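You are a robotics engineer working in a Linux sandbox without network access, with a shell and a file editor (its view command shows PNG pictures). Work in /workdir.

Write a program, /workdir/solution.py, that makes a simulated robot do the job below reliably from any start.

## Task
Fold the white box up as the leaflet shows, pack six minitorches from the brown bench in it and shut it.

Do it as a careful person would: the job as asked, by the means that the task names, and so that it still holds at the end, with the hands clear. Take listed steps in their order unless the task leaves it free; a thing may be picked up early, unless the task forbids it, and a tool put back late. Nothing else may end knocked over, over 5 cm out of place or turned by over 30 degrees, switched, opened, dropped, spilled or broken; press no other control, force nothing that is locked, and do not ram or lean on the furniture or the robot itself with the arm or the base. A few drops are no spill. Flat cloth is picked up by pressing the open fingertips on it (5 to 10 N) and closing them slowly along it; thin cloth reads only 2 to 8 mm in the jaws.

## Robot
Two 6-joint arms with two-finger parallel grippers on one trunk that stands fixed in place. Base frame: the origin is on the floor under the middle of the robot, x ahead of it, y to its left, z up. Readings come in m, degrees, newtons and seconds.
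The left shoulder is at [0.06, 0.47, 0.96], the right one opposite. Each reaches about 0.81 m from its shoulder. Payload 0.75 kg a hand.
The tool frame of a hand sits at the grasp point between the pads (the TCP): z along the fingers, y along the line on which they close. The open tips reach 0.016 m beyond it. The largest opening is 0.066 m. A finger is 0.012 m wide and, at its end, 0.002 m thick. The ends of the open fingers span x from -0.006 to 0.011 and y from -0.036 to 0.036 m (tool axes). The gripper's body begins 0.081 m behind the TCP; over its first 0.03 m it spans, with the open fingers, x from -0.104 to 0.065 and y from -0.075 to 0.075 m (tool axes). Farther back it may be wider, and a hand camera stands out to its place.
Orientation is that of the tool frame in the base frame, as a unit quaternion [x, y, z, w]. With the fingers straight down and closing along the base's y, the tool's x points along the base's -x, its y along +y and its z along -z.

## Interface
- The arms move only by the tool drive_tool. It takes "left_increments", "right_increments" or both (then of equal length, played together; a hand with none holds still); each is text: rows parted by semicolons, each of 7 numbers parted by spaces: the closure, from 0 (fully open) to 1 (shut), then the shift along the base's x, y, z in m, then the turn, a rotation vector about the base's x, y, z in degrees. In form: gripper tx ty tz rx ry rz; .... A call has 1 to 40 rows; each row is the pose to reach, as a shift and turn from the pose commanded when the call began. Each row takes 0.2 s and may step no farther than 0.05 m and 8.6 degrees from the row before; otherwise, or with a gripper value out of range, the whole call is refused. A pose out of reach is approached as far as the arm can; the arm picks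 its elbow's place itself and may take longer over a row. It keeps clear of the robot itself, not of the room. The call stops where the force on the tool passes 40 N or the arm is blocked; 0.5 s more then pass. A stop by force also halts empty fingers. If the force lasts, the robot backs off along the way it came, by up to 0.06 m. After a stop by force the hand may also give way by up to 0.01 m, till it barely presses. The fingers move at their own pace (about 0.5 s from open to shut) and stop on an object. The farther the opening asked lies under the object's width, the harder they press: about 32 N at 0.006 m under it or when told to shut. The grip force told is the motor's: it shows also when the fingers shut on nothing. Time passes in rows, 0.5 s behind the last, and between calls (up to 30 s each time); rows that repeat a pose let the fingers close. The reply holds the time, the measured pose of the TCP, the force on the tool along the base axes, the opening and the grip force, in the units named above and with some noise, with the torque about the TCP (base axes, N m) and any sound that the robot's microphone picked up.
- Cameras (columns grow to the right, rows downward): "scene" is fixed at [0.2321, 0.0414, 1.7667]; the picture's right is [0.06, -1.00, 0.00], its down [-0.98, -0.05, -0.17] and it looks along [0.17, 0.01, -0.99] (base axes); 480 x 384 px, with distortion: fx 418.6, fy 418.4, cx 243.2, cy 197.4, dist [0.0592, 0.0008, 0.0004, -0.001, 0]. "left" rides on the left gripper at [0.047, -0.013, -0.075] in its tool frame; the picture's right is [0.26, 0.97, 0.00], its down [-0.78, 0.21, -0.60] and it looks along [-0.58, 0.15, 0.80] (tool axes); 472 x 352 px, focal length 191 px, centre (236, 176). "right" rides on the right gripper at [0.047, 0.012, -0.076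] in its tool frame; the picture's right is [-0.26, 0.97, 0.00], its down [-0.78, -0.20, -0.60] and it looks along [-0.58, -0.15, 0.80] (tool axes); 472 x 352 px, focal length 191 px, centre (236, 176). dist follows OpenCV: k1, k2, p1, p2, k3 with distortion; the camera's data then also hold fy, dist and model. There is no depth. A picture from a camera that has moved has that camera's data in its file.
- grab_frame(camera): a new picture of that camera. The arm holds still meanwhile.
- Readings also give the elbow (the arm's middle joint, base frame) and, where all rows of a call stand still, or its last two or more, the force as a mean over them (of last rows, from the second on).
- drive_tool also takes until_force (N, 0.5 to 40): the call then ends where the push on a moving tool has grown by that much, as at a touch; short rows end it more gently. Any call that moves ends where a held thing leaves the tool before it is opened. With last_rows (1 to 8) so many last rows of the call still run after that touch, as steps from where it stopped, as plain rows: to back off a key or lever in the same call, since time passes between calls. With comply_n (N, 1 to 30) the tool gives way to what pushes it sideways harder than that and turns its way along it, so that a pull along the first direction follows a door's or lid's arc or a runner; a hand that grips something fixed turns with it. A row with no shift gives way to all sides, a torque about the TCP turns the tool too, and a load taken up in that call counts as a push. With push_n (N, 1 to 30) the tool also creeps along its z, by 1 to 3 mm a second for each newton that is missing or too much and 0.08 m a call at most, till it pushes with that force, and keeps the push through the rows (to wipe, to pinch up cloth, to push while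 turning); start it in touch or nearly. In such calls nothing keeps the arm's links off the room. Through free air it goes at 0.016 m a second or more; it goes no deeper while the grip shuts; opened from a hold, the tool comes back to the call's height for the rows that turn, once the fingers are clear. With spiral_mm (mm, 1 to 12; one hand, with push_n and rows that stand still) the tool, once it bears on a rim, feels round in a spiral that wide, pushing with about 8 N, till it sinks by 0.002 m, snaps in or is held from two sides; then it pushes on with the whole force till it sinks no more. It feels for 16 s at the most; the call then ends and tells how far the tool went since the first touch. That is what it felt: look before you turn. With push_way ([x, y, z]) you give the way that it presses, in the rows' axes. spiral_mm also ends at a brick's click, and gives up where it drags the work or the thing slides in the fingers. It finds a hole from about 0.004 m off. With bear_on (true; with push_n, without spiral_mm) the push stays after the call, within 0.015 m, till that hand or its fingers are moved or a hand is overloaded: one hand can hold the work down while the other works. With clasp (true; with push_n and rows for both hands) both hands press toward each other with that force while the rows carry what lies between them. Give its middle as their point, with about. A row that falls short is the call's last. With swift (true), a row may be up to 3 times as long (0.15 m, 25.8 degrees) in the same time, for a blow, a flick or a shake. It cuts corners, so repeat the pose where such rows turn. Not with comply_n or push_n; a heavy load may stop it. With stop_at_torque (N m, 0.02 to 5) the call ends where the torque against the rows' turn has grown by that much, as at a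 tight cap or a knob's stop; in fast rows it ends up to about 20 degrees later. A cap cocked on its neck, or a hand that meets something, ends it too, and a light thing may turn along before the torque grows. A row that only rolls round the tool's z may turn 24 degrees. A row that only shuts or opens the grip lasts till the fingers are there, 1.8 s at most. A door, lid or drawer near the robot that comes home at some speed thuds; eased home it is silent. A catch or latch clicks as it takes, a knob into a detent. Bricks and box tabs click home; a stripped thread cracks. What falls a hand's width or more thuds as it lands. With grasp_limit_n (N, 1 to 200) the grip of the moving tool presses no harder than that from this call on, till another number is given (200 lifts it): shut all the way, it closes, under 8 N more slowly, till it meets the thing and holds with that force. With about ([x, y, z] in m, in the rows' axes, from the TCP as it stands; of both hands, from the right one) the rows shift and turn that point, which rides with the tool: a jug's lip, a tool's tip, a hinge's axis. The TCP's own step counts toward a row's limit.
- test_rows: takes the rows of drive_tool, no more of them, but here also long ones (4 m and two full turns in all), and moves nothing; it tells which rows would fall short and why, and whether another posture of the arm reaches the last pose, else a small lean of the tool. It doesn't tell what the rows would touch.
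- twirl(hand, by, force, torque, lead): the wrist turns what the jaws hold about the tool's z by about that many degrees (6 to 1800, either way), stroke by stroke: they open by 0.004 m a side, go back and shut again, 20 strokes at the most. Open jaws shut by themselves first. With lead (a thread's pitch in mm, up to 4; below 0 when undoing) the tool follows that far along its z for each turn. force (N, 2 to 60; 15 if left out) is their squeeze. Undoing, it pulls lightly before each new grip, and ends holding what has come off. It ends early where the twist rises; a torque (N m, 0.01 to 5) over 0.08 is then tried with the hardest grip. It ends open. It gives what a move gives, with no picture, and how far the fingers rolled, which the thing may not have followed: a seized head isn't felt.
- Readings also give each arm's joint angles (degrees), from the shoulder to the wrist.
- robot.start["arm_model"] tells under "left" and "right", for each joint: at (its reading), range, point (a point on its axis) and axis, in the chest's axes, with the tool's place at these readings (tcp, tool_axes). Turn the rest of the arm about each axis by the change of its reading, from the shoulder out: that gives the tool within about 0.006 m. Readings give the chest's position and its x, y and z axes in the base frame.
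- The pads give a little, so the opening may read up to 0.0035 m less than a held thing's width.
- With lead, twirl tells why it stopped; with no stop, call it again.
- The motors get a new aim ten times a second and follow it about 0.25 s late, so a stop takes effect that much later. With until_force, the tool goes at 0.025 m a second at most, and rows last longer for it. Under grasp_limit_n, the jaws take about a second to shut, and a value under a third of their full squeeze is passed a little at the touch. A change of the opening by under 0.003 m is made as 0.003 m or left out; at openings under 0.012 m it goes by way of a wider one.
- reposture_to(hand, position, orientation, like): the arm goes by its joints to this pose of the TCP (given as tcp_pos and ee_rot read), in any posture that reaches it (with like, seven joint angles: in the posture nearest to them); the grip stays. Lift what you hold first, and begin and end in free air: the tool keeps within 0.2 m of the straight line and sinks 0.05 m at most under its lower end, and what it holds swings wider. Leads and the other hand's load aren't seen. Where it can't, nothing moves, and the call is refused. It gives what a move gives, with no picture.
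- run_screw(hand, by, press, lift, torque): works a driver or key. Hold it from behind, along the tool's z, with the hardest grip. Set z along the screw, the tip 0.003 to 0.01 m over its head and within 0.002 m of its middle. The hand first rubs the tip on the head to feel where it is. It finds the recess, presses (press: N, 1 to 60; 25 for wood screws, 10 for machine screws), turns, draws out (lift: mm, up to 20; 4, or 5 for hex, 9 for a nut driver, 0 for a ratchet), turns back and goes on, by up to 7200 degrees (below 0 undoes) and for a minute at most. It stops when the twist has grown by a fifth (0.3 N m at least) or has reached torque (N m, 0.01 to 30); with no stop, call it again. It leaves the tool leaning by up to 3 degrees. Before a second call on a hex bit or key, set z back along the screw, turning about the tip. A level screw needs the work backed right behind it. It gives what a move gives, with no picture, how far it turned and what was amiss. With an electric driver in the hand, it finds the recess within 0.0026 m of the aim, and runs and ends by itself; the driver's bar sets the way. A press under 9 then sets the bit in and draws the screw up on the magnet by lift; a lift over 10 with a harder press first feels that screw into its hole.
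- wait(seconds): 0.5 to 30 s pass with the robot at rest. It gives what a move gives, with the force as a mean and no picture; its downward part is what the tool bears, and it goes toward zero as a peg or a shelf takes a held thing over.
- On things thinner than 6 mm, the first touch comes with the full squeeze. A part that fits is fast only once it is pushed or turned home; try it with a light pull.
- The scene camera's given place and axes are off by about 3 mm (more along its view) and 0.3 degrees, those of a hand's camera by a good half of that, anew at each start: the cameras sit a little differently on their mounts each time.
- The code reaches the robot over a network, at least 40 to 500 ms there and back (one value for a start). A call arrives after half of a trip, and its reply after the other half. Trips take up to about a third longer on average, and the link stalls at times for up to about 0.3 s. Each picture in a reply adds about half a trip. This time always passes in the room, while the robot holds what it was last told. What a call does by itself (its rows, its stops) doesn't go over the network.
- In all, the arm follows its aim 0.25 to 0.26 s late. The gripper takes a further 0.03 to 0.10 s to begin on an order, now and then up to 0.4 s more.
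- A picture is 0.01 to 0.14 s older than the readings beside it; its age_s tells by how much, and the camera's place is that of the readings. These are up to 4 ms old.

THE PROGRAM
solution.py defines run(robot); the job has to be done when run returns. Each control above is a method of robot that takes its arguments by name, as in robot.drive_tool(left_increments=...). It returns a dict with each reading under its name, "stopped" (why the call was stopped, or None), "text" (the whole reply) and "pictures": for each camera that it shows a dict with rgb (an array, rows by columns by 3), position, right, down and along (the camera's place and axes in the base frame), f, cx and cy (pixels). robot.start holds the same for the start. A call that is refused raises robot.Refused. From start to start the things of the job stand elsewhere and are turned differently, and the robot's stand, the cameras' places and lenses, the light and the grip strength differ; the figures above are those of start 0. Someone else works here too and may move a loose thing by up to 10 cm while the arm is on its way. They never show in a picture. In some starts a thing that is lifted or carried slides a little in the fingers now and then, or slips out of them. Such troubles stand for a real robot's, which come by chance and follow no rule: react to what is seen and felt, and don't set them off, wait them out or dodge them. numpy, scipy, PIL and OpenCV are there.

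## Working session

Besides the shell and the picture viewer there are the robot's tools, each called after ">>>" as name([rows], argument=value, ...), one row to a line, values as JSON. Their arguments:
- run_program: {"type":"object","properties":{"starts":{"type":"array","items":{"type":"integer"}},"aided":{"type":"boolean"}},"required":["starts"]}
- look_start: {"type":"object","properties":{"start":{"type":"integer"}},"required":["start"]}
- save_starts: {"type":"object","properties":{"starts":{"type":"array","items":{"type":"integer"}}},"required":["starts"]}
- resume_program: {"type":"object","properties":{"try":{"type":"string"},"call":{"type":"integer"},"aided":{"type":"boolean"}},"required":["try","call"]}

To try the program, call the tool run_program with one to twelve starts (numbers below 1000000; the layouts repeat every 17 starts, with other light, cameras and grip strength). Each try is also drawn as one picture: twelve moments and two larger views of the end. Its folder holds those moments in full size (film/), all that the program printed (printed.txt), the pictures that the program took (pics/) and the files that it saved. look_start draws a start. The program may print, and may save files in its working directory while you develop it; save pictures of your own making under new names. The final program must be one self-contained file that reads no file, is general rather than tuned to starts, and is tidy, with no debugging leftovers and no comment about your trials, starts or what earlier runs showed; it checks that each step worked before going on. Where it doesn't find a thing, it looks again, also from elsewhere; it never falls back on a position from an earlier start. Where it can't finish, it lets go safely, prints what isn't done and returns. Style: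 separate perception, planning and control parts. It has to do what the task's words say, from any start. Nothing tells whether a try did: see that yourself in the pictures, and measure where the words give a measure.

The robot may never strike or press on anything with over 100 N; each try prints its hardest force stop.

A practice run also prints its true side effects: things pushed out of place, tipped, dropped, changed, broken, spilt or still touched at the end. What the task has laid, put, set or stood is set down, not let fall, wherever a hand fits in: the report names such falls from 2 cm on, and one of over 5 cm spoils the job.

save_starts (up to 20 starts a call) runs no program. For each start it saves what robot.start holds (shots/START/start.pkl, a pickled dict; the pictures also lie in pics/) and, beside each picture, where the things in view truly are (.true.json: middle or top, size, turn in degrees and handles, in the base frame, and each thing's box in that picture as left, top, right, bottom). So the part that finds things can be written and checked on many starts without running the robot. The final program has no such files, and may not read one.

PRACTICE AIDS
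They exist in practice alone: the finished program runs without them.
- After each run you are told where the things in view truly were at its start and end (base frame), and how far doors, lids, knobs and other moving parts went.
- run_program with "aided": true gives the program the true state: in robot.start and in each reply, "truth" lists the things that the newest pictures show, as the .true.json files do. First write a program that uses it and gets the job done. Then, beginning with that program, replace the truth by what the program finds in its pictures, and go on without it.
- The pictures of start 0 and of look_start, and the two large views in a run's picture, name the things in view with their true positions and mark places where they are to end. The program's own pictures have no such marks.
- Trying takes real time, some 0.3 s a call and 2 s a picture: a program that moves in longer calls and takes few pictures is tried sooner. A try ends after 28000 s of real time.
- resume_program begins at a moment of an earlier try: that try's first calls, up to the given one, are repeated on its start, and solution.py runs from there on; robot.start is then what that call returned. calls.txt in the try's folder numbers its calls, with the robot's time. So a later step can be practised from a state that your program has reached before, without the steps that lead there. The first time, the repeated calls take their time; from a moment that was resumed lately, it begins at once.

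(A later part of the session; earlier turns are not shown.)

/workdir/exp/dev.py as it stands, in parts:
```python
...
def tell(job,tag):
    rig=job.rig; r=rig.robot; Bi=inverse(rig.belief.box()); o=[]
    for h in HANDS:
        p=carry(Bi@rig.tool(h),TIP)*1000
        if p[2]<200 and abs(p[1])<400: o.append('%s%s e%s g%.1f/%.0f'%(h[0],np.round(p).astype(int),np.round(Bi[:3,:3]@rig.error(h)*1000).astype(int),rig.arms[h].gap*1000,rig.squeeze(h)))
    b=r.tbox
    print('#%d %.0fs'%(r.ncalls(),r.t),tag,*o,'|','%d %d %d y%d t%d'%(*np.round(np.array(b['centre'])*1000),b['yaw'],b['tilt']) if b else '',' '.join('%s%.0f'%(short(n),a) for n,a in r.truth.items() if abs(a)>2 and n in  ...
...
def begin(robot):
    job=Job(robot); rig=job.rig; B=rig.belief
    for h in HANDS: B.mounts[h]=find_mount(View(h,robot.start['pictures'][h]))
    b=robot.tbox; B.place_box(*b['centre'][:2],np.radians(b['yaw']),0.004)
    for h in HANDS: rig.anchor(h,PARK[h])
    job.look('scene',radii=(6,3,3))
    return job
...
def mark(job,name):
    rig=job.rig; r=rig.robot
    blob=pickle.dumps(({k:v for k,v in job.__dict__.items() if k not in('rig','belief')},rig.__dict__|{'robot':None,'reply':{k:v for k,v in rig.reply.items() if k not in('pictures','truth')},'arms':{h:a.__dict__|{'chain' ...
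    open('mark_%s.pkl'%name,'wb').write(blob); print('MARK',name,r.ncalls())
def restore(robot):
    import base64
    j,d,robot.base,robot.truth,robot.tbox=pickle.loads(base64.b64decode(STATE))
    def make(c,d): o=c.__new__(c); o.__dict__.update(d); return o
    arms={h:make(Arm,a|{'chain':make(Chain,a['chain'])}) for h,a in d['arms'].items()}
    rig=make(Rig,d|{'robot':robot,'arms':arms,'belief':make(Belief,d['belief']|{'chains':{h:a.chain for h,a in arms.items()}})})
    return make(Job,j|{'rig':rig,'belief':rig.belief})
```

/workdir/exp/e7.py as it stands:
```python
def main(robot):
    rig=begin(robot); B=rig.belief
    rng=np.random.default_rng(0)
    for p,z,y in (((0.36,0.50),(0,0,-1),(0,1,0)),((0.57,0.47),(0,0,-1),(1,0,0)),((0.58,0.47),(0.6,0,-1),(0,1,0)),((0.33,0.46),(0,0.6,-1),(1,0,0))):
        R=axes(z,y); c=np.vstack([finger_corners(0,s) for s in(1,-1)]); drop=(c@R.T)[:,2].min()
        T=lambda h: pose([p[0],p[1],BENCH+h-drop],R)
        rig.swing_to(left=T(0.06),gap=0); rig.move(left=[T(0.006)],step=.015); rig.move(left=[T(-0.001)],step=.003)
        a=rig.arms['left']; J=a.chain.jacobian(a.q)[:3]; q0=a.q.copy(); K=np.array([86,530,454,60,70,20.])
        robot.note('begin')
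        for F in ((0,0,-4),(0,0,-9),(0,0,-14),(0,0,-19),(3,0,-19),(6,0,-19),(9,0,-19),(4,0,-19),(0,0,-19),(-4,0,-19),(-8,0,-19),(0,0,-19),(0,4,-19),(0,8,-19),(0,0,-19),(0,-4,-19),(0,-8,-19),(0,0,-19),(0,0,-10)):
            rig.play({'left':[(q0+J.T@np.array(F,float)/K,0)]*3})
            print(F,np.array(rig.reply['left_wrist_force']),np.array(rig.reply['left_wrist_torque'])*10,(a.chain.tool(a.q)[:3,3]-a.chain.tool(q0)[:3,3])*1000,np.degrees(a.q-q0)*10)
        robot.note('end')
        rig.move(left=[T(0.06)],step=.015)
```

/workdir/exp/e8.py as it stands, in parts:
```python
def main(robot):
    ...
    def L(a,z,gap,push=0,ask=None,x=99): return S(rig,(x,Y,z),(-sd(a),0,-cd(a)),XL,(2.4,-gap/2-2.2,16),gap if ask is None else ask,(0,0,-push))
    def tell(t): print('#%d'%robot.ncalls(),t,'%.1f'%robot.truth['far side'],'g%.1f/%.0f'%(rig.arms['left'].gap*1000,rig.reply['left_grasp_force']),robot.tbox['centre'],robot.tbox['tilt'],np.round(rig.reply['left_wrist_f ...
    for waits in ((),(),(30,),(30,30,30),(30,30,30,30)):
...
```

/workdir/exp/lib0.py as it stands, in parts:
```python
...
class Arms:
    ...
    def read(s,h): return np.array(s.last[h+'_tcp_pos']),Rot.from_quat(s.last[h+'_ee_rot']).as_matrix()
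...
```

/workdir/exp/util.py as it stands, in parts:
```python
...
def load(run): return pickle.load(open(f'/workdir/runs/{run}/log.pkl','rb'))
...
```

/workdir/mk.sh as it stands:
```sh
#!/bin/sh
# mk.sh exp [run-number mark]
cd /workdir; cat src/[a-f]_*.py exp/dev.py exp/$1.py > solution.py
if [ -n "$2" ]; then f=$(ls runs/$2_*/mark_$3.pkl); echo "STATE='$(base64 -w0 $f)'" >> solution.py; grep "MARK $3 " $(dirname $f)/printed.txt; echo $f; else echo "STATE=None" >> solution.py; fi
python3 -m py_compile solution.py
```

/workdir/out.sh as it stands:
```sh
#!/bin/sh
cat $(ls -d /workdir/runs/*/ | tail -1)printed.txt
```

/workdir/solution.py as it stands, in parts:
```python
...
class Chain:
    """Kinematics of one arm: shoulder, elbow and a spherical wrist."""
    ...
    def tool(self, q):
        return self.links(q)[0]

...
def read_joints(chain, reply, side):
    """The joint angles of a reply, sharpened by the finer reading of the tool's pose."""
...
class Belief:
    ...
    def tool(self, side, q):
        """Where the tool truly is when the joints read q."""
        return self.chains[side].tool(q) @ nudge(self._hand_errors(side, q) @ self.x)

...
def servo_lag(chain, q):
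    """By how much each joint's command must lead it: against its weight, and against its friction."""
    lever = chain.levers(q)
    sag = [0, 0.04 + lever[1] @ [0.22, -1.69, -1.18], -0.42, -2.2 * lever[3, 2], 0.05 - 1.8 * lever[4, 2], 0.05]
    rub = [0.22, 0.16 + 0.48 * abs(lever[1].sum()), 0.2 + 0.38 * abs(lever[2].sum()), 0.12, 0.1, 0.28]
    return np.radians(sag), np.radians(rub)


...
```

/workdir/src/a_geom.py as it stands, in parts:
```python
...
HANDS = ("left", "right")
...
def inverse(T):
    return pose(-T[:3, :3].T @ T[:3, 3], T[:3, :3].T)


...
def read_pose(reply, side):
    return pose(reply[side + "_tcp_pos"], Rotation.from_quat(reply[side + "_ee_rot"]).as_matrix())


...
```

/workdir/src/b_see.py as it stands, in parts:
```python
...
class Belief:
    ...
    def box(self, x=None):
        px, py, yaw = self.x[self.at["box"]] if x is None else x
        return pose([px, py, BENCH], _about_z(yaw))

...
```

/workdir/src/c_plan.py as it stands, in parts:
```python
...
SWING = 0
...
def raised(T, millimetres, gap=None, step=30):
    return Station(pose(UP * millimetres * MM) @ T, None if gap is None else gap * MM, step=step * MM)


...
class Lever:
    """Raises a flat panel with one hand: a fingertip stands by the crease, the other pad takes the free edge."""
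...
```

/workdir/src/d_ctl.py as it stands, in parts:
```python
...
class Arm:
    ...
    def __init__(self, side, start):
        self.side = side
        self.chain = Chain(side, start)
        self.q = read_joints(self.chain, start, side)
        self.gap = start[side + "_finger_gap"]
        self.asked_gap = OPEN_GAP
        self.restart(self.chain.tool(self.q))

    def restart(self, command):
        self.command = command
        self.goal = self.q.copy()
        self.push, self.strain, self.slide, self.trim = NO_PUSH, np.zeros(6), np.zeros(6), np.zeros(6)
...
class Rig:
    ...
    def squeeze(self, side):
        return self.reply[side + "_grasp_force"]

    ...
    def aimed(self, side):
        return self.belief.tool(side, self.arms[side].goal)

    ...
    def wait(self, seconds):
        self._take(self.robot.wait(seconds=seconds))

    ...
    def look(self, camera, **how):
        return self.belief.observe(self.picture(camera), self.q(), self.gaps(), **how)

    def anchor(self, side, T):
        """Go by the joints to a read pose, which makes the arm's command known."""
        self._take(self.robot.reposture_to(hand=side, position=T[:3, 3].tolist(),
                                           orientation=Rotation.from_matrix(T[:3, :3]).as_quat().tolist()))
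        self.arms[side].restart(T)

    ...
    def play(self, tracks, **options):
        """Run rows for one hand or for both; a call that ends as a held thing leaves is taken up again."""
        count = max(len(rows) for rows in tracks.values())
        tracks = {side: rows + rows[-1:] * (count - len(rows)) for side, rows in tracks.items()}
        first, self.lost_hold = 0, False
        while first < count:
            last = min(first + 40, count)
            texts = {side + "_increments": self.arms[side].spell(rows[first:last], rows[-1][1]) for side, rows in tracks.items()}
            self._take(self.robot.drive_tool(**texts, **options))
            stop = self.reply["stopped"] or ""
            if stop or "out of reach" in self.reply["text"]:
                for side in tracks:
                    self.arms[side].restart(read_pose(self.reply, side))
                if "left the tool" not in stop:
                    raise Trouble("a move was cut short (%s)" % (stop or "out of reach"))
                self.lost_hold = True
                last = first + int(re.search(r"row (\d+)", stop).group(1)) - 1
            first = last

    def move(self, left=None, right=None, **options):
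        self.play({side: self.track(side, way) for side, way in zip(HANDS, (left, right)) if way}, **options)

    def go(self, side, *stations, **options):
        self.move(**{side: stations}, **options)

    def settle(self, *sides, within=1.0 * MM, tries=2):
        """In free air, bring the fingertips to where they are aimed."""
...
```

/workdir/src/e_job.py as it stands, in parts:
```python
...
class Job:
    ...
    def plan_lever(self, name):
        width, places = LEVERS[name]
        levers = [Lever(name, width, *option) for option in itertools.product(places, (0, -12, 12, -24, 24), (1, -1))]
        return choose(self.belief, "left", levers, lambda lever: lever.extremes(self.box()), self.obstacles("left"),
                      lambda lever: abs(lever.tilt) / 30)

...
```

```bash
cd /workdir && cat exp/dev.py exp/e9.py exp/fake.py; cat mont.py
```

```text
import pickle, time
np.set_printoptions(precision=1,suppress=True,linewidth=200)
NAMES={'left side':'near side','right side':'far side','left back ear':'near back ear','left front ear':'near front ear','right back ear':'far back ear','right front ear':'far front ear','back wall':'back','front wall':'front','wall top':'ridge','inner wall':'inner','lid':'lid','lid flap':'flap','left lid wing':'near wing','right lid wing':'far wing'}
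def short(n): return ''.join(w[0] for w in n.split()).upper() if ' ' in n else n
class Rec:
    def __init__(s,robot):
        s.base=0; s.r=robot; s.start=robot.start; s.log=[('start',{},robot.start)]; s.Refused=robot.Refused; s.truth={}; s.tbox=None; s.fresh=set(); s.t=0; s.eat(robot.start)
    def eat(s,r):
        s.t=r.get('time_s',s.t)
        if 'truth' in r: s.fresh=set()
        for t in r.get('truth',[]):
            if t['name']=='white box': s.tbox=t
            elif t['name'].startswith('white box') and 'now' in t: s.truth[NAMES[t['name'][10:]]]=t['now']; s.fresh.add(NAMES[t['name'][10:]])
    def __getattr__(s,n):
        f=getattr(s.r,n)
        def g(**k):
            r=f(**k); s.log.append((n,k,r)); s.eat(r)
            odd=[l for l in r.get('text','').split('\n') if l and not l.startswith(('left_','right_','chest','time','left j','right j','stops so far','truth'))]
            if odd and n!='grab_frame': print('   #%d SAYS'%s.ncalls(),[o[:110] for o in odd])
            return r
        return g
    def note(s,*a): s.log.append(('note',{},a))
    def ncalls(s): return s.base+sum(1 for l in s.log if l[0] not in('note','start'))
    def save(s): pickle.dump(s.log,open('log.pkl','wb'))
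def tell(job,tag):
    rig=job.rig; r=rig.robot; Bi=inverse(rig.belief.box()); o=[]
    for h in HANDS:
        p=carry(Bi@rig.tool(h),TIP)*1000
        if p[2]<200 and abs(p[1])<400: o.append('%s%s e%s g%.1f/%.0f'%(h[0],np.round(p).astype(int),np.round(Bi[:3,:3]@rig.error(h)*1000).astype(int),rig.arms[h].gap*1000,rig.squeeze(h)))
    b=r.tbox
    print('#%d %.0fs'%(r.ncalls(),r.t),tag,*o,'|','%d %d %d y%d t%d'%(*np.round(np.array(b['centre'])*1000),b['yaw'],b['tilt']) if b else '',' '.join('%s%.0f'%(short(n),a) for n,a in r.truth.items() if abs(a)>2 and n in r.fresh))
def snap(rig,cam,**k):
    v=rig.picture(cam); rig.robot.note('belief',cam,rig.belief.x.copy(),rig.belief.cov.copy(),rig.q(),rig.gaps(),dict(rig.belief.mounts)); return v
def see(job,cam,**k):
    rig=job.rig
    if cam!='scene' and rig.belief.seen_from[cam] is None: k.setdefault('radii',(25,16,10,6,3,3))
    v=snap(rig,cam); s=rig.belief.observe(v,rig.q(),rig.gaps(),**k); b=rig.belief.x[:3]
    print('  see',cam,'%.2f'%s,b[:2]*1000,'%.1f'%np.degrees(b[2]),' '.join('%s%.0f(%.0f)'%(short(n),a,rig.belief.doubt(n)) for n,a in rig.belief.angles().items() if abs(a)>2)); return s
Job.tell=tell; Job.look=see
def begin(robot):
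    job=Job(robot); rig=job.rig; B=rig.belief
    for h in HANDS: B.mounts[h]=find_mount(View(h,robot.start['pictures'][h]))
    b=robot.tbox; B.place_box(*b['centre'][:2],np.radians(b['yaw']),0.004)
    for h in HANDS: rig.anchor(h,PARK[h])
    job.look('scene',radii=(6,3,3))
    return job
def run(robot):
    r=Rec(robot)
    try: main(r)
    except Trouble as e: print('TROUBLE',e)
    finally: r.save()
def mark(job,name):
    rig=job.rig; r=rig.robot
    blob=pickle.dumps(({k:v for k,v in job.__dict__.items() if k not in('rig','belief')},rig.__dict__|{'robot':None,'reply':{k:v for k,v in rig.reply.items() if k not in('pictures','truth')},'arms':{h:a.__dict__|{'chain':a.chain.__dict__} for h,a in rig.arms.items()},'belief':{k:v for k,v in rig.belief.__dict__.items() if k!='chains'}},r.ncalls(),r.truth,r.tbox))
    open('mark_%s.pkl'%name,'wb').write(blob); print('MARK',name,r.ncalls())
def restore(robot):
    import base64
    j,d,robot.base,robot.truth,robot.tbox=pickle.loads(base64.b64decode(STATE))
    def make(c,d): o=c.__new__(c); o.__dict__.update(d); return o
    arms={h:make(Arm,a|{'chain':make(Chain,a['chain'])}) for h,a in d['arms'].items()}
    rig=make(Rig,d|{'robot':robot,'arms':arms,'belief':make(Belief,d['belief']|{'chains':{h:a.chain for h,a in arms.items()}})})
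    return make(Job,j|{'rig':rig,'belief':rig.belief})
def main(robot):
    job=begin(robot)
    job.fold_sides(0.22); mark(job,'sides')
    job.fold_ears(); mark(job,'ears')
    job.look('scene')
"""Dry run of solution.py on an ideal robot (no physics, no pictures): checks reach, row limits, time."""
import sys,pickle,json,numpy as np,time as _t
src=open('/workdir/solution.py').read(); G={}
exec(compile(src,'solution.py','exec'),G)
class Refused(Exception): pass
class Fake:
    Refused=Refused
    def __init__(s,n):
        s.start=pickle.load(open(f'/workdir/shots/{n}/start.pkl','rb')); s.start['truth']=json.load(open(f'/workdir/shots/{n}/pics/000_scene.true.json'))['things']
        s.ch={h:G['Chain'](h,s.start) for h in G['HANDS']}; s.cmd={h:G['read_pose'](s.start,h) for h in s.ch}; s.gap={h:.066 for h in s.ch}; s.t=0; s.n=0; s.rows=[]
    def reply(s):
        s.n+=1; s.t+=0.8; r={'stopped':None,'text':'','time_s':s.t}
        for h,c in s.ch.items():
            q=c.joints(s.cmd[h]); assert q is not None,'command out of reach'
            q=q-G['servo_lag'](c,q)[0]; T=c.tool(q)
            r|={h+'_tcp_pos':T[:3,3],h+'_ee_rot':G['Rotation'].from_matrix(T[:3,:3]).as_quat(),h+'_joint angles':np.insert(np.degrees(q),2,0),h+'_finger_gap':s.gap[h],h+'_grasp_force':9,h+'_wrist_force':[0,0,0]}
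        return r
    def reposture_to(s,hand,position,orientation): s.cmd[hand]=G['pose'](position,G['Rotation'].from_quat(orientation).as_matrix()); s.t+=2; return s.reply()
    def wait(s,seconds): s.t+=seconds-.5; return s.reply()
    def grab_frame(s,camera): s.t+=.4; return {'pictures':s.start['pictures']}
    def drive_tool(s,**k):
        for h in s.ch:
            if h+'_increments' in k:
                o=s.cmd[h]; rows=[np.array(r.split(),float) for r in k[h+'_increments'].split(';')]; assert len(rows)<=40
                for r in rows:
                    T=G['pose'](o[:3,3]+r[1:4],G['spin'](np.radians(r[4:]))@o[:3,:3])
                    d,a=np.linalg.norm(T[:3,3]-s.cmd[h][:3,3]),G['angle_between'](T,s.cmd[h])
                    if d>.05 or a>8.6: print('ROW TOO LONG',s.n,h,d,a)
                    q=s.ch[h].joints(T)
                    if q is None or (q>G['JOINT_HIGH']).any() or (q<G['JOINT_LOW']).any(): print('COMMAND BEYOND LIMIT',s.n,h,None if q is None else np.degrees(q))
                    elif abs(q[4])<.15: print('near wrist singularity',s.n,h,np.degrees(q))
                    s.cmd[h]=T; s.gap[h]=(1-r[0])*.066
        s.t+=.2*len(rows); return s.reply()
G['Job'].look=lambda *a,**k:1.0
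if '-q' in sys.argv: G['Job'].tell=lambda *a:None
G['mark']=lambda *a:None
if __name__=='__main__':
  for n in [int(a) for a in sys.argv[1:] if a[0]!='-']:
    f=Fake(n); t=_t.process_time()
    try: G['main'](G['Rec'](f))
    except G['Trouble'] as e:
        import traceback; print('TROUBLE',e,[x.name for x in traceback.extract_tb(e.__traceback__)][1:])
    print('start',n,'calls',f.n,'sim %.0f s'%f.t,'cpu %.1f'%(_t.process_time()-t))
import sys,glob
from PIL import Image, ImageDraw
def mont(files,out,cols=4,scale=1.0,rot=False,crop=None):
    ims=[Image.open(f).convert('RGB') for f in files]
    if crop: ims=[i.crop(crop) for i in ims]
    if rot: ims=[i.rotate(180) for i in ims]
    w=int(max(i.width for i in ims)*scale);h=int(max(i.height for i in ims)*scale)
    rows=(len(ims)+cols-1)//cols
    W=Image.new('RGB',(w*cols,h*rows))
    for k,i in enumerate(ims):
        i=i.resize((int(i.width*scale),int(i.height*scale)),Image.LANCZOS)
        ImageDraw.Draw(i).text((3,3),files[k].split('/')[-1],fill=(255,255,0))
        W.paste(i,((k%cols)*w,(k//cols)*h))
    W.save(out)
if __name__=='__main__':
    import argparse
    p=argparse.ArgumentParser();p.add_argument('files',nargs='+');p.add_argument('-o',default='v/a.png');p.add_argument('-c',type=int,default=4);p.add_argument('-s',type=float,default=1);p.add_argument('-r',action='store_true');p.add_argument('--crop',type=int,nargs=4)
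    a=p.parse_args();mont(a.files,a.o,a.c,a.s,a.r,a.crop)
```

```bash
cd /workdir && git add -A src exp mk.sh out.sh mont.py >/dev/null 2>&1; git commit -qm "sides and ears" ; ./mk.sh e9
```

```text
bash: git: command not found
```

>>> run_program(starts=[0], aided=true)

```text
start 0: the program ran to its end; ended at 166 s after 57 calls; force stops 0; side effects: none; picture: runs/020_start0/film.png
truly, at the start (base frame, m): white box middle [0.453, 0.084, 0.741], turned 4.0 degrees; minitorch middle [0.413, -0.22, 0.749], turned 10.0 degrees; white box inside top [0.453, 0.086, 0.743], turned 4.0 degrees; minitorch middle [0.619, -0.194, 0.749], turned 16.0 degrees; minitorch middle [0.356, -0.164, 0.749], turned -7.0 degrees; minitorch middle [0.314, -0.24, 0.749], turned 4.0 degrees; minitorch middle [0.605, -0.136, 0.749], turned -3.0 degrees; minitorch middle [0.457, -0.165, 0.749], turned -4.0 degrees; white box left side middle [0.328, 0.075, 0.741], turned to 0.0 degrees (shut 90.0, open 0.0); white box left back ear middle [0.32, 0.184, 0.741], turned to 0.0 degrees (shut 90.0, open 0.0); white box left front ear middle [0.336, -0.038, 0.741], turned to -0.0 degrees (shut 90.0, open 0.0); white box back wall middle [0.445, 0.194, 0.741], turned to -0.0 degrees (shut 90.0, open 0.0); white box front wall middle [0.462, -0.026, 0.741], turned to -0.0 degrees (shut 90.0, open 0.0); white box left lid wing middle [0.321, 0.294, 0.741], turned to 0.0 degrees (shut 90.0, open 0.0); white box wall top middle [0.464, -0.054, 0.741], turned to -0.0 degrees (shut 90.0, open 0.0); white box inner wall middle [0.466, -0.081, 0.741], turned to -0.0 degrees (shut 90.0, open 0.0)
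truly, at the end (base frame, m): white box middle [0.363, 0.215, 0.742], turned -3.0 degrees; minitorch middle [0.413, -0.22, 0.749], turned 10.0 degrees; white box inside top [0.363, 0.217, 0.743], turned -3.0 degrees; minitorch middle [0.619, -0.194, 0.749], turned 16.0 degrees; minitorch middle [0.356, -0.164, 0.749], turned -7.0 degrees; minitorch middle [0.314, -0.24, 0.749], turned 4.0 degrees; minitorch middle [0.605, -0.136, 0.749], turned -3.0 degrees; minitorch middle [0.457, -0.165, 0.749], turned -4.0 degrees; white box left back ear middle [0.256, 0.331, 0.763], turned to -0.3 degrees (shut 90.0, open 0.0); white box inner wall middle [0.355, 0.051, 0.742], turned to 0.5 degrees (shut 90.0, open 0.0); white box wall top middle [0.357, 0.077, 0.742], turned to 0.2 degrees (shut 90.0, open 0.0); white box front wall middle [0.358, 0.105, 0.742], turned to -0.8 degrees (shut 90.0, open 0.0); white box left side middle [0.251, 0.221, 0.763], turned to 63.7 degrees (shut 90.0, open 0.0); white box back wall middle [0.368, 0.326, 0.742], turned to 0.2 degrees (shut 90.0, open 0.0); white box left front ear middle [0.246, 0.108, 0.764], turned to 1.0 degrees (shut 90.0, open 0.0); white box left lid wing middle [0.257, 0.44, 0.742], turned to 0.0 degrees (shut 90.0, open 0.0)
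truly, parts that move: white box left side turns from 90 (shut) to 0 (open) degrees: 0 at the start, 0 to 113.8 on the way, 63.7 at the end; white box left back ear turns from 90 (shut) to 0 (open) degrees: 0 at the start, -0.3 to 0.1 on the way, -0.3 at the end; white box left front ear turns from 90 (shut) to 0 (open) degrees: -0 at the start, -0 to 1 on the way, 1 at the end; white box back wall turns from 90 (shut) to 0 (open) degrees: -0 at the start, -0 to 1 on the way, 0.2 at the end; white box front wall turns from 90 (shut) to 0 (open) degrees: -0 at the start, -0.9 to 0.5 on the way, -0.8 at the end; white box left lid wing turns from 90 (shut) to 0 (open) degrees: 0 at the start, 0 to 0 on the way, 0 at the end; white box wall top turns from 90 (shut) to 0 (open) degrees: -0 at the start, -0 to 0.2 on the way, 0.2 at the end; white box inner wall turns from 90 (shut) to 0 (open) degrees: -0 at the start, -0.1 to 0.5 on the way, 0.5 at the end
one']
#22 55s overbent l[-97  25  12] e[ 3 -5  7] g2.5/23 | 456 80 746 y4 t2 NS114
#24 62s let go l[-113   27   91] e[ 4 -3  8] g40.3/0 | 374 211 742 y0 t0 NS64
  see scene 0.81 [372.3 213.2] -0.8 NS67(3)
  see left 0.91 [372.7 212.9] -0.8 NS67(3)
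#31 76s pinched l[122   2   0] e[ 0  2 -2] g54.9/9 | 374 211 741 y0 t0 
#32 79s stroke l[109   1  20] e[-3  1 -4] g44.5/0 | 372 211 741 y0 t0 NS64
#33 82s upright l[125  -3   3] e[-1 -3  2] g58.0/0 | 372 211 741 y0 t0 
#34 84s pinched l[122  -1   0] e[-1 -1 -2] g46.5/2 | 369 212 741 y0 t0 
#35 87s stroke l[109   0  20] e[-3  0 -4] g45.9/0 | 368 213 741 y0 t0 NS64
#36 91s upright l[125  -2   3] e[-1 -2  2] g58.2/0 | 367 213 741 y0 t0 
#37 93s pinched l[125   0   0] e[ 2  0 -2] g46.8/0 | 368 213 741 y0 t0 
#38 96s stroke l[109   0  19] e[-2  0 -6] g43.7/0 | 365 214 742 y0 t0 NS63
#39 99s upright l[125  -1   2] e[ 0 -1  1] g57.7/0 | 364 214 742 y0 t0 
#40 101s pinched l[123  -1  -1] e[ 0 -1 -2] g44.8/1 | 364 214 741 y0 t0 
#41 104s stroke l[108  -2  20] e[-4 -2 -5] g44.5/0 | 362 216 741 y0 t0 NS63
#42 107s upright l[124  -3   2] e[-2 -3  1] g57.7/0 | 362 216 742 y0 t0 
#44 114s overbent l[103  -3  10] e[ 2 -3  5] g0.0/25 | 352 218 741 y0 t0 NS63
#45 118s let go l[119  -4  91] e[ 1 -4  8] g39.5/0 | 352 218 741 y0 t0 
MARK sides 45
#46 125s held l[121  -4  94] e[ 3 -4 11] g39.5/0 r[ -11 -165    7] e[-1  0  1] g0.0/25 | 352 218 742 y0 t0 
  see scene 0.22 [361.8 217.6] 1.2 NS67(3) FS63(3)
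#48 133s bent far back ear l[91 70 54] e[ 3 -4  9] g0.0/23 r[  -6 -169    7] e[-1  0  1] g0.0/25 | 352 218 742 y0 t0 
#49 135s free l[102 112  92] e[ 3 -4  8] g0.0/23 r[  -6 -169    7] e[-1  0  1] g0.0/25 | 352 218 742 y0 t0 
#50 142s bent far front ear l[ 90 -81  55] e[ 3 -5 10] g0.0/23 r[  -6 -169    7] e[-1  0  1] g0.0/25 | 352 218 742 y0 t0 NS63
#51 144s free l[ 103 -126   92] e[ 3 -4  9] g0.0/24 r[  -6 -170    7] e[-1  0  1] g0.0/26 | 352 218 742 y0 t0 NS63
#52 152s bent near front ear l[-81 -82  53] e[ 3 -5  9] g0.0/23 r[  -4 -171    7] e[ 1 -1  2] g0.0/24 | 352 216 742 y1 t0 NS64
#53 154s free l[ -93 -124   94] e[ 4 -4 10] g0.0/23 r[  -4 -171    7] e[ 1 -1  2] g0.0/25 | 352 216 742 y1 t0 NS64
#54 162s bent near back ear l[-81  71  53] e[ 4 -4  9] g0.0/23 r[  -2 -173    7] e[ 3 -3  1] g0.0/25 | 363 215 742 y-3 t0 NS64
#55 164s free l[-91 109  93] e[ 3 -6  8] g0.0/23 r[  -2 -173    7] e[ 3 -3  1] g0.0/25 | 363 215 742 y-3 t0 NS64
MARK ears 56
  see scene 0.25 [355.7 218.4] -0.0 NS67(3) NFE67(6) NBE67(6) FS50(1) FFE67(6) FBE67(6)
```

```bash
cd /workdir && ./out.sh | head -40; which git hg svn; ls runs/020_start0 runs/020_start0/*/ | head -50
```

```text
  see scene 0.96 [452.8  83.9] 4.1 
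  see left 0.91 [452.9  84.7] 4.0 
#8 14s pinched l[-124   32    1] e[-1  2 -1] g50.7/8 | 452 84 741 y4 t0 
#9 18s stroke l[-112   31   22] e[ 0  1 -3] g44.5/0 | 452 84 741 y4 t0 
#10 21s upright l[-127   31    1] e[-2  1  0] g58.0/0 | 452 83 741 y4 t0 
#11 23s pinched l[-126   32    1] e[-3  2 -1] g49.8/7 | 451 83 741 y4 t0 
#12 26s stroke l[-114   30   22] e[-2  0 -2] g45.9/0 | 451 83 741 y4 t0 
#13 29s upright l[-128   31    1] e[-3  1 -1] g57.4/0 | 451 83 741 y4 t0 
#14 31s pinched l[-126   31    1] e[-3  1 -1] g51.2/8 | 450 83 741 y4 t0 
#15 35s stroke l[-116   29   22] e[-5 -1 -3] g44.0/0 | 452 83 741 y4 t0 NS19
#16 38s upright l[-129   30    1] e[-3  0 -1] g57.7/1 | 454 83 741 y4 t0 NS19
#17 40s pinched l[-124   30    1] e[-2  0 -1] g45.1/0 | 453 83 741 y4 t0 NS19
#18 43s stroke l[-114   29   21] e[-3 -1 -3] g43.7/0 | 453 83 741 y4 t0 NS68
#19 46s upright l[-128   31    1] e[-3  1  0] g57.1/0 | 453 84 741 y4 t0 NS33
   #20 SAYS ['stopped in row 5 (left hand): the held thing left the tool; the commanded pose is now the measured one']
#22 55s overbent l[-97  25  12] e[ 3 -5  7] g2.5/23 | 456 80 746 y4 t2 NS114
#24 62s let go l[-113   27   91] e[ 4 -3  8] g40.3/0 | 374 211 742 y0 t0 NS64
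  see scene 0.81 [372.3 213.2] -0.8 NS67(3)
  see left 0.91 [372.7 212.9] -0.8 NS67(3)
#31 76s pinched l[122   2   0] e[ 0  2 -2] g54.9/9 | 374 211 741 y0 t0 
#32 79s stroke l[109   1  20] e[-3  1 -4] g44.5/0 | 372 211 741 y0 t0 NS64
#33 82s upright l[125  -3   3] e[-1 -3  2] g58.0/0 | 372 211 741 y0 t0 
#34 84s pinched l[122  -1   0] e[-1 -1 -2] g46.5/2 | 369 212 741 y0 t0 
#35 87s stroke l[109   0  20] e[-3  0 -4] g45.9/0 | 368 213 741 y0 t0 NS64
#36 91s upright l[125  -2   3] e[-1 -2  2] g58.2/0 | 367 213 741 y0 t0 
#37 93s pinched l[125   0   0] e[ 2  0 -2] g46.8/0 | 368 213 741 y0 t0 
#38 96s stroke l[109   0  19] e[-2  0 -6] g43.7/0 | 365 214 742 y0 t0 NS63
#39 99s upright l[125  -1   2] e[ 0 -1  1] g57.7/0 | 364 214 742 y0 t0 
#40 101s pinched l[123  -1  -1] e[ 0 -1 -2] g44.8/1 | 364 214 741 y0 t0 
#41 104s stroke l[108  -2  20] e[-4 -2 -5] g44.5/0 | 362 216 741 y0 t0 NS63
#42 107s upright l[124  -3   2] e[-2 -3  1] g57.7/0 | 362 216 742 y0 t0 
#44 114s overbent l[103  -3  10] e[ 2 -3  5] g0.0/25 | 352 218 741 y0 t0 NS63
#45 118s let go l[119  -4  91] e[ 1 -4  8] g39.5/0 | 352 218 741 y0 t0 
MARK sides 45
#46 125s held l[121  -4  94] e[ 3 -4 11] g39.5/0 r[ -11 -165    7] e[-1  0  1] g0.0/25 | 352 218 742 y0 t0 
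  see scene 0.22 [361.8 217.6] 1.2 NS67(3) FS63(3)
#48 133s bent far back ear l[91 70 54] e[ 3 -4  9] g0.0/23 r[  -6 -169    7] e[-1  0  1] g0.0/25 | 352 218 742 y0 t0 
#49 135s free l[102 112  92] e[ 3 -4  8] g0.0/23 r[  -6 -169    7] e[-1  0  1] g0.0/25 | 352 218 742 y0 t0 
#50 142s bent far front ear l[ 90 -81  55] e[ 3 -5 10] g0.0/23 r[  -6 -169    7] e[-1  0  1] g0.0/25 | 352 218 742 y0 t0 NS63
#51 144s free l[ 103 -126   92] e[ 3 -4  9] g0.0/24 r[  -6 -170    7] e[-1  0  1] g0.0/26 | 352 218 742 y0 t0 NS63
runs/020_start0:
calls.txt
film
film.png
log.pkl
mark_ears.pkl
mark_sides.pkl
pics
printed.txt
solution.py

runs/020_start0/film/:
00_0s.png
01_14s.png
02_26s.png
03_43s.png
04_55s.png
05_69s.png
06_82s.png
07_99s.png
08_114s.png
09_133s.png
10_152s.png
11_166s.png

runs/020_start0/pics/:
000_left.json
000_left.png
000_right.json
000_right.png
000_scene.json
000_scene.png
003_scene.json
003_scene.png
005_left.json
005_left.png
035_scene.json
035_scene.png
038_left.json
038_left.png
066_scene.json
066_scene.png
080_scene.json
080_scene.pngwhich: no git in (/usr/local/sbin:/usr/local/bin:/usr/sbin:/usr/bin:/sbin:/bin)
which: no hg in (/usr/local/sbin:/usr/local/bin:/usr/sbin:/usr/bin:/sbin:/bin)
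which: no svn in (/usr/local/sbin:/usr/local/bin:/usr/sbin:/usr/bin:/sbin:/bin)
```

View /workdir/runs/020_start0/film.png

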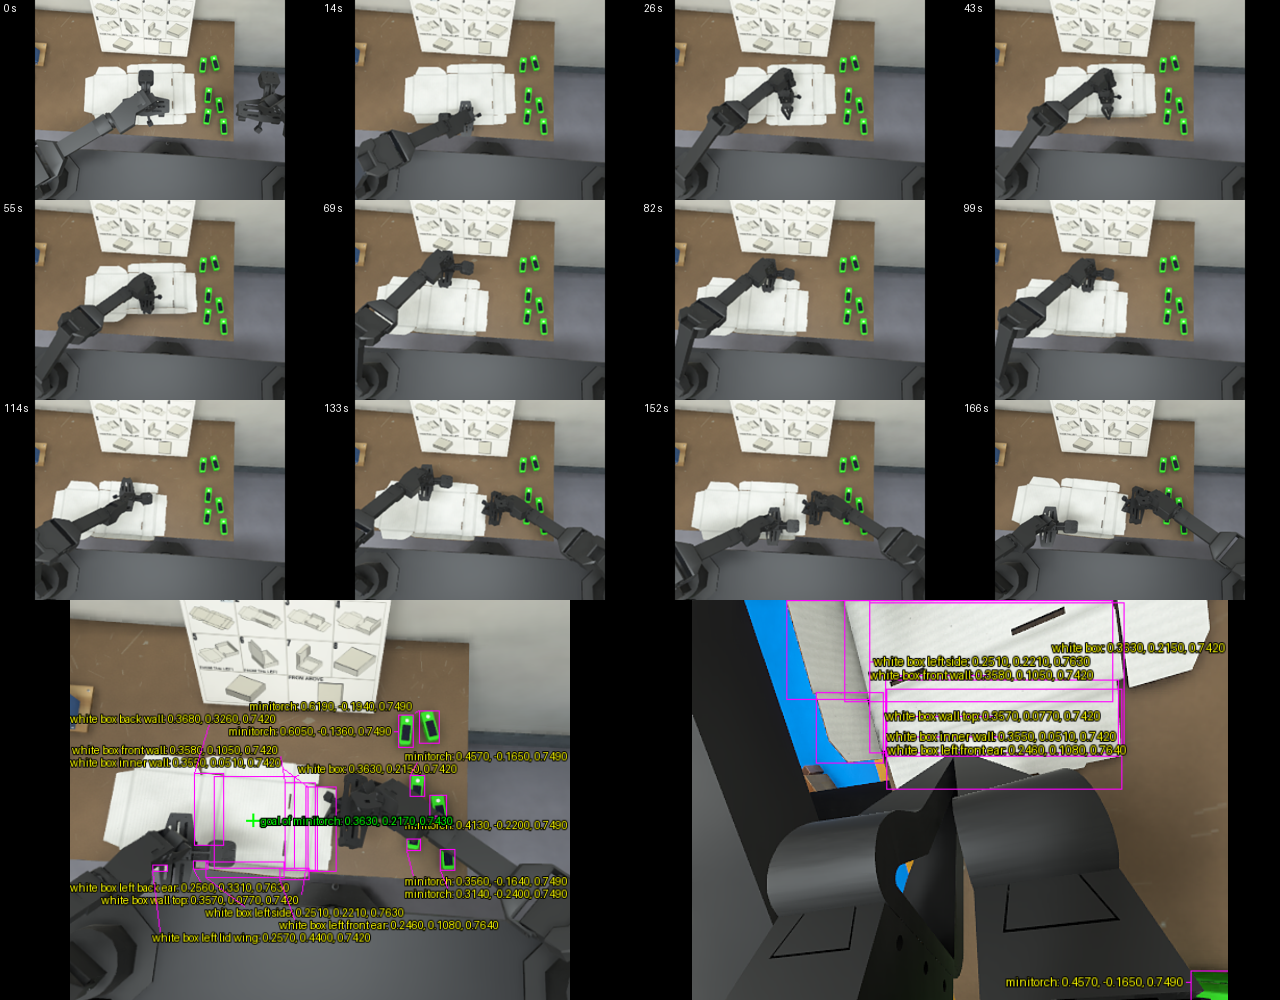

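```bash
cd /workdir && cat > /tmp/a.py <<'E'
import pickle,numpy as np
exec(open('/workdir/runs/020_start0/solution.py').read())
L=[l for l in pickle.load(open('/workdir/runs/020_start0/log.pkl','rb')) if l[0]!='note']
ch=Chain('left',L[0][2])
for k in (18,19,20,21,22,23):
    n,a,r=L[k]; q=read_joints(ch,r,'left'); sag,rub=servo_lag(ch,q)
    print(k,n,np.array(r['left_tcp_pos'])*1000,r['left_wrist_force'],r['left_finger_gap'],r['left_grasp_force'],'sag',(ch.tool(q+sag)[:3,3]-ch.tool(q)[:3,3])*1000)
    if k in(20,21): print(a['left_increments'].replace(';','\n')); print(r['text'][:300])
E
python3 /tmp/a.py; cat exp/e4.py exp/e7.py | head -70
```

```text
18 drive_tool [350.5 112.1 774.3] [-12.8, 7.6, 12.9] 0.0437 0.0 sag [ 4.1 -3.8 13. ]
19 drive_tool [322.9 112.7 758.9] [4.9, -7.5, 0.0] 0.0571 0.1 sag [ 4.  -5.6 10.8]
20 drive_tool [342.9 112.  760.2] [-0.6, -0.2, 2.6] 0.0076 2.0 sag [ 4.2 -5.4 11.5]
0.212381 0.003387 0.004914 -0.010937 0.974474 3.879176 0.056808
0.378983 0.009312 0.005239 -0.010608 0.992774 3.558923 -0.183394
0.545585 0.014007 0.005622 -0.010645 0.994425 3.568755 -0.181488
0.712186 0.018703 0.006004 -0.010682 0.996065 3.578561 -0.179527
0.878788 0.023398 0.006386 -0.010721 0.997693 3.588339 -0.177512
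time_s: 48.2
left_tcp_pos: [0.3429, 0.112, 0.7602]
left_ee_rot: [0.711, -0.703, -0.007, -0.004]
left_wrist_force: [-0.6, -0.2, 2.6]
left_wrist_torque: [-0.17, -0.16, -0.02]
left_finger_gap: 0.0076
left_grasp_force: 2.0
left_joint angles: [51.8, 38.6, 0.0, 92.6, -0.3, 49.6, 142.6]
left_elbow: [0.2042
21 drive_tool [343.1 111.9 760.1] [1.6, -5.8, 6.9] 0.0078 2.5 sag [ 4.3 -5.4 11.5]
0.878788 0.002357 0.006855 -0.006414 0.372966 0.627423 0.578160
time_s: 49.2
left_tcp_pos: [0.3431, 0.1119, 0.7601]
left_ee_rot: [0.711, -0.703, -0.006, 0.001]
left_wrist_force: [1.6, -5.8, 6.9]
left_wrist_torque: [0.23, -0.05, 0.1]
left_finger_gap: 0.0078
left_grasp_force: 2.5
left_joint angles: [51.6, 38.5, 0.0, 92.8, 0.3, 49.4, 142.0]
left_elbow: [0.2051, 0.2
22 drive_tool [363.2 109.6 768.1] [-9.4, 6.0, 5.9] 0.0025 22.6 sag [ 4.4 -4.4 13. ]
23 drive_tool [268.1 250.  769.6] [-0.6, -1.4, 2.5] 0.0022 20.6 sag [ 4.  -4.2  5.4]
def main(robot):
    A=Arms(robot); H=('left','right'); K={h:Kin(h) for h in H}
    b=[t for t in robot.start['truth'] if t['name']=='white box'][0]; c=np.array(b['centre'])
    rng=np.random.default_rng(int(c[1]*1000)); q={}
    home={}
    for h in H:
        sg=1 if h=='left' else -1
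        p=np.array([0.28,0.5*sg,1.05]); R=frame([0,0,-1],[0,1,0])
        A.last=robot.reposture_to(hand=h,position=list(p),orientation=list(Rot.from_matrix(R).as_quat()))
        A.cmd[h]=(p,R); q[h]=K[h].ik(p,R); home[h]=q[h].copy()
    robot.grab_frame(camera='scene')
    def jm(h,q1):
        q0=q[h]; n=max(1,int(np.ceil(abs(q1-q0).max()/np.radians(3.5))))
        P=[K[h].fk(q0+(q1-q0)*k/n) for k in range(1,n+1)]+[K[h].fk(q1)]*2
        for i in range(0,len(P),40):
            p0,R0=A.cmd[h]
            rows=';'.join(' '.join('%.5f'%v for v in [0,*(p-p0),*np.degrees(Rot.from_matrix(R@R0.T).as_rotvec())]) for p,R in P[i:i+40])
            r=robot.drive_tool(**{h+'_increments':rows},swift=True); A.cmd[h]=P[i:i+40][-1]
            if r['stopped'] or 'reach' in r['text']: print(r['text'][-400:])
        robot.note(h,q1.copy(),q1-q0); q[h]=q1
    for h in H:
        n=0
        while n<14:
            p=c+[rng.uniform(-.15,.12),rng.uniform(-.2,.25),rng.uniform(.09,.14)]
            a=rng.uniform(0,6.28); t=np.radians(rng.uniform(0,50)); z=[np.sin(t)*np.cos(a),np.sin(t)*np.sin(a),-np.cos(t)]
            a=rng.uniform(0,6.28); R=frame(z,[np.cos(a),np.sin(a),0]); q1=K[h].ik(p,R)
            if q1 is None or (q1<LO+.1).any() or (q1>HI-.1).any() or q1[4]<.35 or abs(q1[3])>1.6 or abs(q1[5]-q[h][5])>2.5: continue
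            w=p-R[:,2]*.2
            if w[0]>.55 or w[0]<.25 or p[0]>.56: continue
            if min(K[h].fk(q[h]+(q1-q[h])*k/10)[0][2] for k in range(10))<.82: continue
            n+=1; d=-np.sign(q1-q[h])*np.radians(1.8)
            jm(h,q1); robot.grab_frame(camera=h); jm(h,q1+d); robot.grab_frame(camera=h)
        p,R=K[h].fk(q[h]); jm(h,home[h])
def main(robot):
    rig=begin(robot); B=rig.belief
    rng=np.random.default_rng(0)
    for p,z,y in (((0.36,0.50),(0,0,-1),(0,1,0)),((0.57,0.47),(0,0,-1),(1,0,0)),((0.58,0.47),(0.6,0,-1),(0,1,0)),((0.33,0.46),(0,0.6,-1),(1,0,0))):
        R=axes(z,y); c=np.vstack([finger_corners(0,s) for s in(1,-1)]); drop=(c@R.T)[:,2].min()
        T=lambda h: pose([p[0],p[1],BENCH+h-drop],R)
        rig.swing_to(left=T(0.06),gap=0); rig.move(left=[T(0.006)],step=.015); rig.move(left=[T(-0.001)],step=.003)
        a=rig.arms['left']; J=a.chain.jacobian(a.q)[:3]; q0=a.q.copy(); K=np.array([86,530,454,60,70,20.])
        robot.note('begin')
        for F in ((0,0,-4),(0,0,-9),(0,0,-14),(0,0,-19),(3,0,-19),(6,0,-19),(9,0,-19),(4,0,-19),(0,0,-19),(-4,0,-19),(-8,0,-19),(0,0,-19),(0,4,-19),(0,8,-19),(0,0,-19),(0,-4,-19),(0,-8,-19),(0,0,-19),(0,0,-10)):
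            rig.play({'left':[(q0+J.T@np.array(F,float)/K,0)]*3})
            print(F,np.array(rig.reply['left_wrist_force']),np.array(rig.reply['left_wrist_torque'])*10,(a.chain.tool(a.q)[:3,3]-a.chain.tool(q0)[:3,3])*1000,np.degrees(a.q-q0)*10)
        robot.note('end')
        rig.move(left=[T(0.06)],step=.015)
```

```bash
cd /workdir && python3 - <<'E'
import re
s=open('src/d_ctl.py').read()
s=s.replace("""        self.restart(self.chain.tool(self.q))

    def restart(self, command):
        self.command = command
""","""        self.restart()

    def restart(self, command=None):
        \"\"\"Begin anew from a known command, or from one that is guessed to hold the arm where it is.\"\"\"
        self.adrift = command is None
        self.command = self.chain.tool(self.q + 0.75 * servo_lag(self.chain, self.q)[0]) if self.adrift else command
""")
s=s.replace("self.arms[side].restart(read_pose(self.reply, side))","self.arms[side].restart()")
s=s.replace("""    def move(self, left=None, right=None, **options):
""","""    def move(self, left=None, right=None, **options):
        for side, way in zip(HANDS, (left, right)):
            if way and way[0].step == SWING and self.arms[side].adrift:
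                self.anchor(side, self.arms[side].command)
""")
open('src/d_ctl.py','w').write(s)
E
cat > exp/e10.py <<'E'
def main(robot):
    job=begin(robot); rig=job.rig; name='near side'
    lever=job.plan_lever(name); print(lever.tilt,lever.flip,lever.local[:3,3])
    rig.go('left',lever.at(job.box(),-3,60,height=75,step=SWING)); job.look('left')
    rig.go('left',lever.at(job.box(),-3,60,height=14),lever.at(job.box(),-3,60,height=4,step=5)); rig.settle('left')
    mark(job,'over')
    def A(): return robot.truth[name]
    for inset,sq,press,lean in ((5,9,22,13),(5,14,22,13),(5,20,26,13),(13,9,22,10),(13,14,22,10),(13,20,26,10),(13,30,26,10)):
        b=robot.tbox; job.belief.x[:3]=[*(np.array(b['centre'][:2])+[-0.0005,0.0005]),np.radians(b['yaw'])]; box=job.box()
        span=inset+47.1; wide=min(span+5.5,66); lv=-np.degrees(np.arcsin(2.5/span))
        at=lambda *a,**k: lever.at(box,*a,inset=inset,**k)
        rig.go('left',at(lv,wide,height=2),at(lv,wide,press,step=3),at(lv,span,press,gap=span-7,dwell=3),grasp_limit_n=sq); job.tell('pinch %s'%((inset,sq,press),))
        rig.go('left',at(lean,span,press-4,gap=span-7)); o=[(robot.t,A(),rig.arms['left'].gap*1000,rig.squeeze('left'))]
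        for w in (.5,1.5):
            rig.wait(w); o.append((robot.t,A(),rig.arms['left'].gap*1000,rig.squeeze('left')))
        T=inverse(box)@rig.tool('left'); print('   ',' | '.join('%.1f a%.1f g%.1f/%.0f'%x for x in o),'lean %.1f'%np.degrees(np.arcsin(T[0,2])))
        rig.go('left',at(lv,span,6,gap=span-7),at(lv,span,0,height=1,gap=wide),at(lv,wide,0,height=4))
        if rig.arms['left'].adrift: rig.go('left',raised(rig.aimed('left'),30)); rig.go('left',at(lv,wide,0,height=14,step=SWING),at(lv,wide,0,height=4))
        rig.settle('left')
    job.tell('end')
E
./mk.sh e10
```

```text
(no output)
```

>>> run_program(starts=[0], aided=true)

```text
start 0: the program ran to its end; ended at 64 s after 40 calls; force stops 1, the hardest at 40 N; side effects: sample box is still touched; picture: runs/021_start0/film.png
truly, at the start (base frame, m): white box middle [0.453, 0.084, 0.741], turned 4.0 degrees; minitorch middle [0.413, -0.22, 0.749], turned 10.0 degrees; white box inside top [0.453, 0.086, 0.743], turned 4.0 degrees; minitorch middle [0.619, -0.194, 0.749], turned 16.0 degrees; minitorch middle [0.356, -0.164, 0.749], turned -7.0 degrees; minitorch middle [0.314, -0.24, 0.749], turned 4.0 degrees; minitorch middle [0.605, -0.136, 0.749], turned -3.0 degrees; minitorch middle [0.457, -0.165, 0.749], turned -4.0 degrees; white box left side middle [0.328, 0.075, 0.741], turned to 0.0 degrees (shut 90.0, open 0.0); white box left back ear middle [0.32, 0.184, 0.741], turned to 0.0 degrees (shut 90.0, open 0.0); white box left front ear middle [0.336, -0.038, 0.741], turned to -0.0 degrees (shut 90.0, open 0.0); white box back wall middle [0.445, 0.194, 0.741], turned to -0.0 degrees (shut 90.0, open 0.0); white box front wall middle [0.462,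 -0.026, 0.741], turned to -0.0 degrees (shut 90.0, open 0.0); white box left lid wing middle [0.321, 0.294, 0.741], turned to 0.0 degrees (shut 90.0, open 0.0); white box wall top middle [0.464, -0.054, 0.741], turned to -0.0 degrees (shut 90.0, open 0.0); white box inner wall middle [0.466, -0.081, 0.741], turned to -0.0 degrees (shut 90.0, open 0.0)
truly, at the end (base frame, m): white box middle [0.467, 0.081, 0.741], turned 6.0 degrees; minitorch middle [0.413, -0.22, 0.749], turned 10.0 degrees; white box inside top [0.467, 0.083, 0.743], turned 6.0 degrees; minitorch middle [0.619, -0.194, 0.749], turned 16.0 degrees; minitorch middle [0.356, -0.164, 0.749], turned -7.0 degrees; minitorch middle [0.314, -0.24, 0.749], turned 4.0 degrees; minitorch middle [0.605, -0.136, 0.749], turned -3.0 degrees; minitorch middle [0.457, -0.165, 0.749], turned -4.0 degrees; white box left side middle [0.343, 0.068, 0.746], turned to 10.7 degrees (shut 90.0, open 0.0); white box left back ear middle [0.332, 0.178, 0.746], turned to 0.1 degrees (shut 90.0, open 0.0); white box left front ear middle [0.354, -0.043, 0.746], turned to -0.0 degrees (shut 90.0, open 0.0); white box back wall middle [0.456, 0.191, 0.742], turned to 0.1 degrees (shut 90.0, open 0.0); white box left lid wing middle [0.33, 0.288, 0.742], turned to 0.0 degrees (shut 90.0, open 0.0); white box front wall middle [0.478, -0.029, 0.742], turned to 0.2 degrees (shut 90.0, open 0.0); white box wall top middle [0.481, -0.056, 0.742], turned to -0.0 degrees (shut 90.0, open 0.0); white box lid middle [0.445, 0.296, 0.742], turned to -0.1 degrees (shut 90.0, open 0.0)
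truly, parts that move: white box left side turns from 90 (shut) to 0 (open) degrees: 0 at the start, 0 to 24.5 on the way, 10.7 at the end; white box left back ear turns from 90 (shut) to 0 (open) degrees: 0 at the start, 0 to 0.1 on the way, 0.1 at the end; white box left front ear turns from 90 (shut) to 0 (open) degrees: -0 at the start, -0 to -0 on the way, -0 at the end; white box back wall turns from 90 (shut) to 0 (open) degrees: -0 at the start, -0 to 0.2 on the way, 0.1 at the end; white box front wall turns from 90 (shut) to 0 (open) degrees: -0 at the start, -0 to 0.4 on the way, 0.2 at the end; white box left lid wing turns from 90 (shut) to 0 (open) degrees: 0 at the start, 0 to 0 on the way, 0 at the end; white box wall top turns from 90 (shut) to 0 (open) degrees: -0 at the start, -0 to -0 on the way, -0 at the end; white box inner wall turns from 90 (shut) to 0 (open) degrees: -0 at the start, -0 to -0 on the way, -0 at the end
  see scene 0.96 [452.8  83.9] 4.1 
0 1 [-0.1  0.   0. ]
  see left 0.90 [453.   84.6] 4.0 
MARK over 7
#8 15s pinch (5, 9, 22) l[-123   32    1] e[-1  2  0] g50.7/8 | 452 84 741 y4 t0 
    15.9 a16.6 g50.1/7 | 17.0 a16.8 g50.1/6 | 19.2 a16.8 g50.1/6 lean -13.1
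#14 24s pinch (5, 14, 22) l[-125   34    2] e[-3  4  0] g48.2/9 | 453 83 741 y4 t0 NS5
    25.5 a21.1 g47.6/7 | 26.7 a21.3 g47.6/7 | 28.9 a21.4 g47.6/6 lean -13.6
#20 34s pinch (5, 20, 26) l[-126   32    2] e[-3  2  0] g47.0/9 | 455 82 741 y5 t0 NS9
    35.7 a24.3 g46.5/7 | 36.9 a24.5 g46.5/7 | 39.0 a24.5 g46.5/6 lean -13.3
#27 45s pinch (13, 9, 22) l[-122   32    1] e[-3  2  0] g54.0/0 | 460 81 741 y5 t0 NS11
    46.1 a10.7 g53.5/0 | 47.3 a10.7 g53.5/0 | 49.5 a10.7 g53.2/0 lean -10.3
#33 54s pinch (13, 14, 22) l[-121   32    1] e[-2  2  0] g54.9/9 | 463 81 741 y5 t0 NS8
    55.4 a21.5 g54.3/7 | 56.6 a21.7 g54.3/8 | 58.8 a21.7 g54.3/7 lean -10.0
   #40 SAYS ['stopped in row 7 (left hand): the force on the tool passed its limit at 40 N (the readings are from after the ']
TROUBLE a move was cut short (stopped in row 7 (left hand): the force on the tool passed its limit at 40 N (the readings are from after the stop); the commanded pose is now the measured one)
```

```bash
cd /workdir && cat > exp/e10.py <<'E'
def main(robot):
    job=restore(robot); rig=job.rig; name='near side'
    lever=Lever(name,48.1,30,0,1); box=job.box(); inset=8
    def A(): return robot.truth[name]
    span=inset+47.1; wide=min(span+5.5,66); lv=-np.degrees(np.arcsin(2.5/span))
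    at=lambda *a,**k: lever.at(box,*a,inset=inset,**k)
    rig.go('left',at(lv,wide,height=2),at(lv,wide,21,step=3),at(lv,span,21,gap=30,dwell=4),grasp_limit_n=11); job.tell('pinch')
    for k,lean in enumerate((12,24,36,48,56)):
        s=at(lean,span-k*.8,19,gap=30-4*(k+1),dwell=1); s.push=s.push+box[:3,0]*2
        rig.go('left',s); job.tell('lean %d'%lean)
    rig.wait(1)
    rig.go('left',at(50,span-3,8,gap=62,dwell=1),at(lv,62,8),at(lv,62,8)); job.tell('upright')
    rig.go('left',at(0,45,15,gap=45),at(0,35,15,gap=30,dwell=3)); job.tell('closing')
    rig.go('left',at(0,20,10,gap=15,dwell=2)); job.tell('closing')
    rig.go('left',lever.at(box,0,3,8,inset=1.5,gap=0,dwell=2)); job.tell('closed')
E
./mk.sh e10 021 over
```

```text
MARK over 7
runs/021_start0/mark_over.pkl
```

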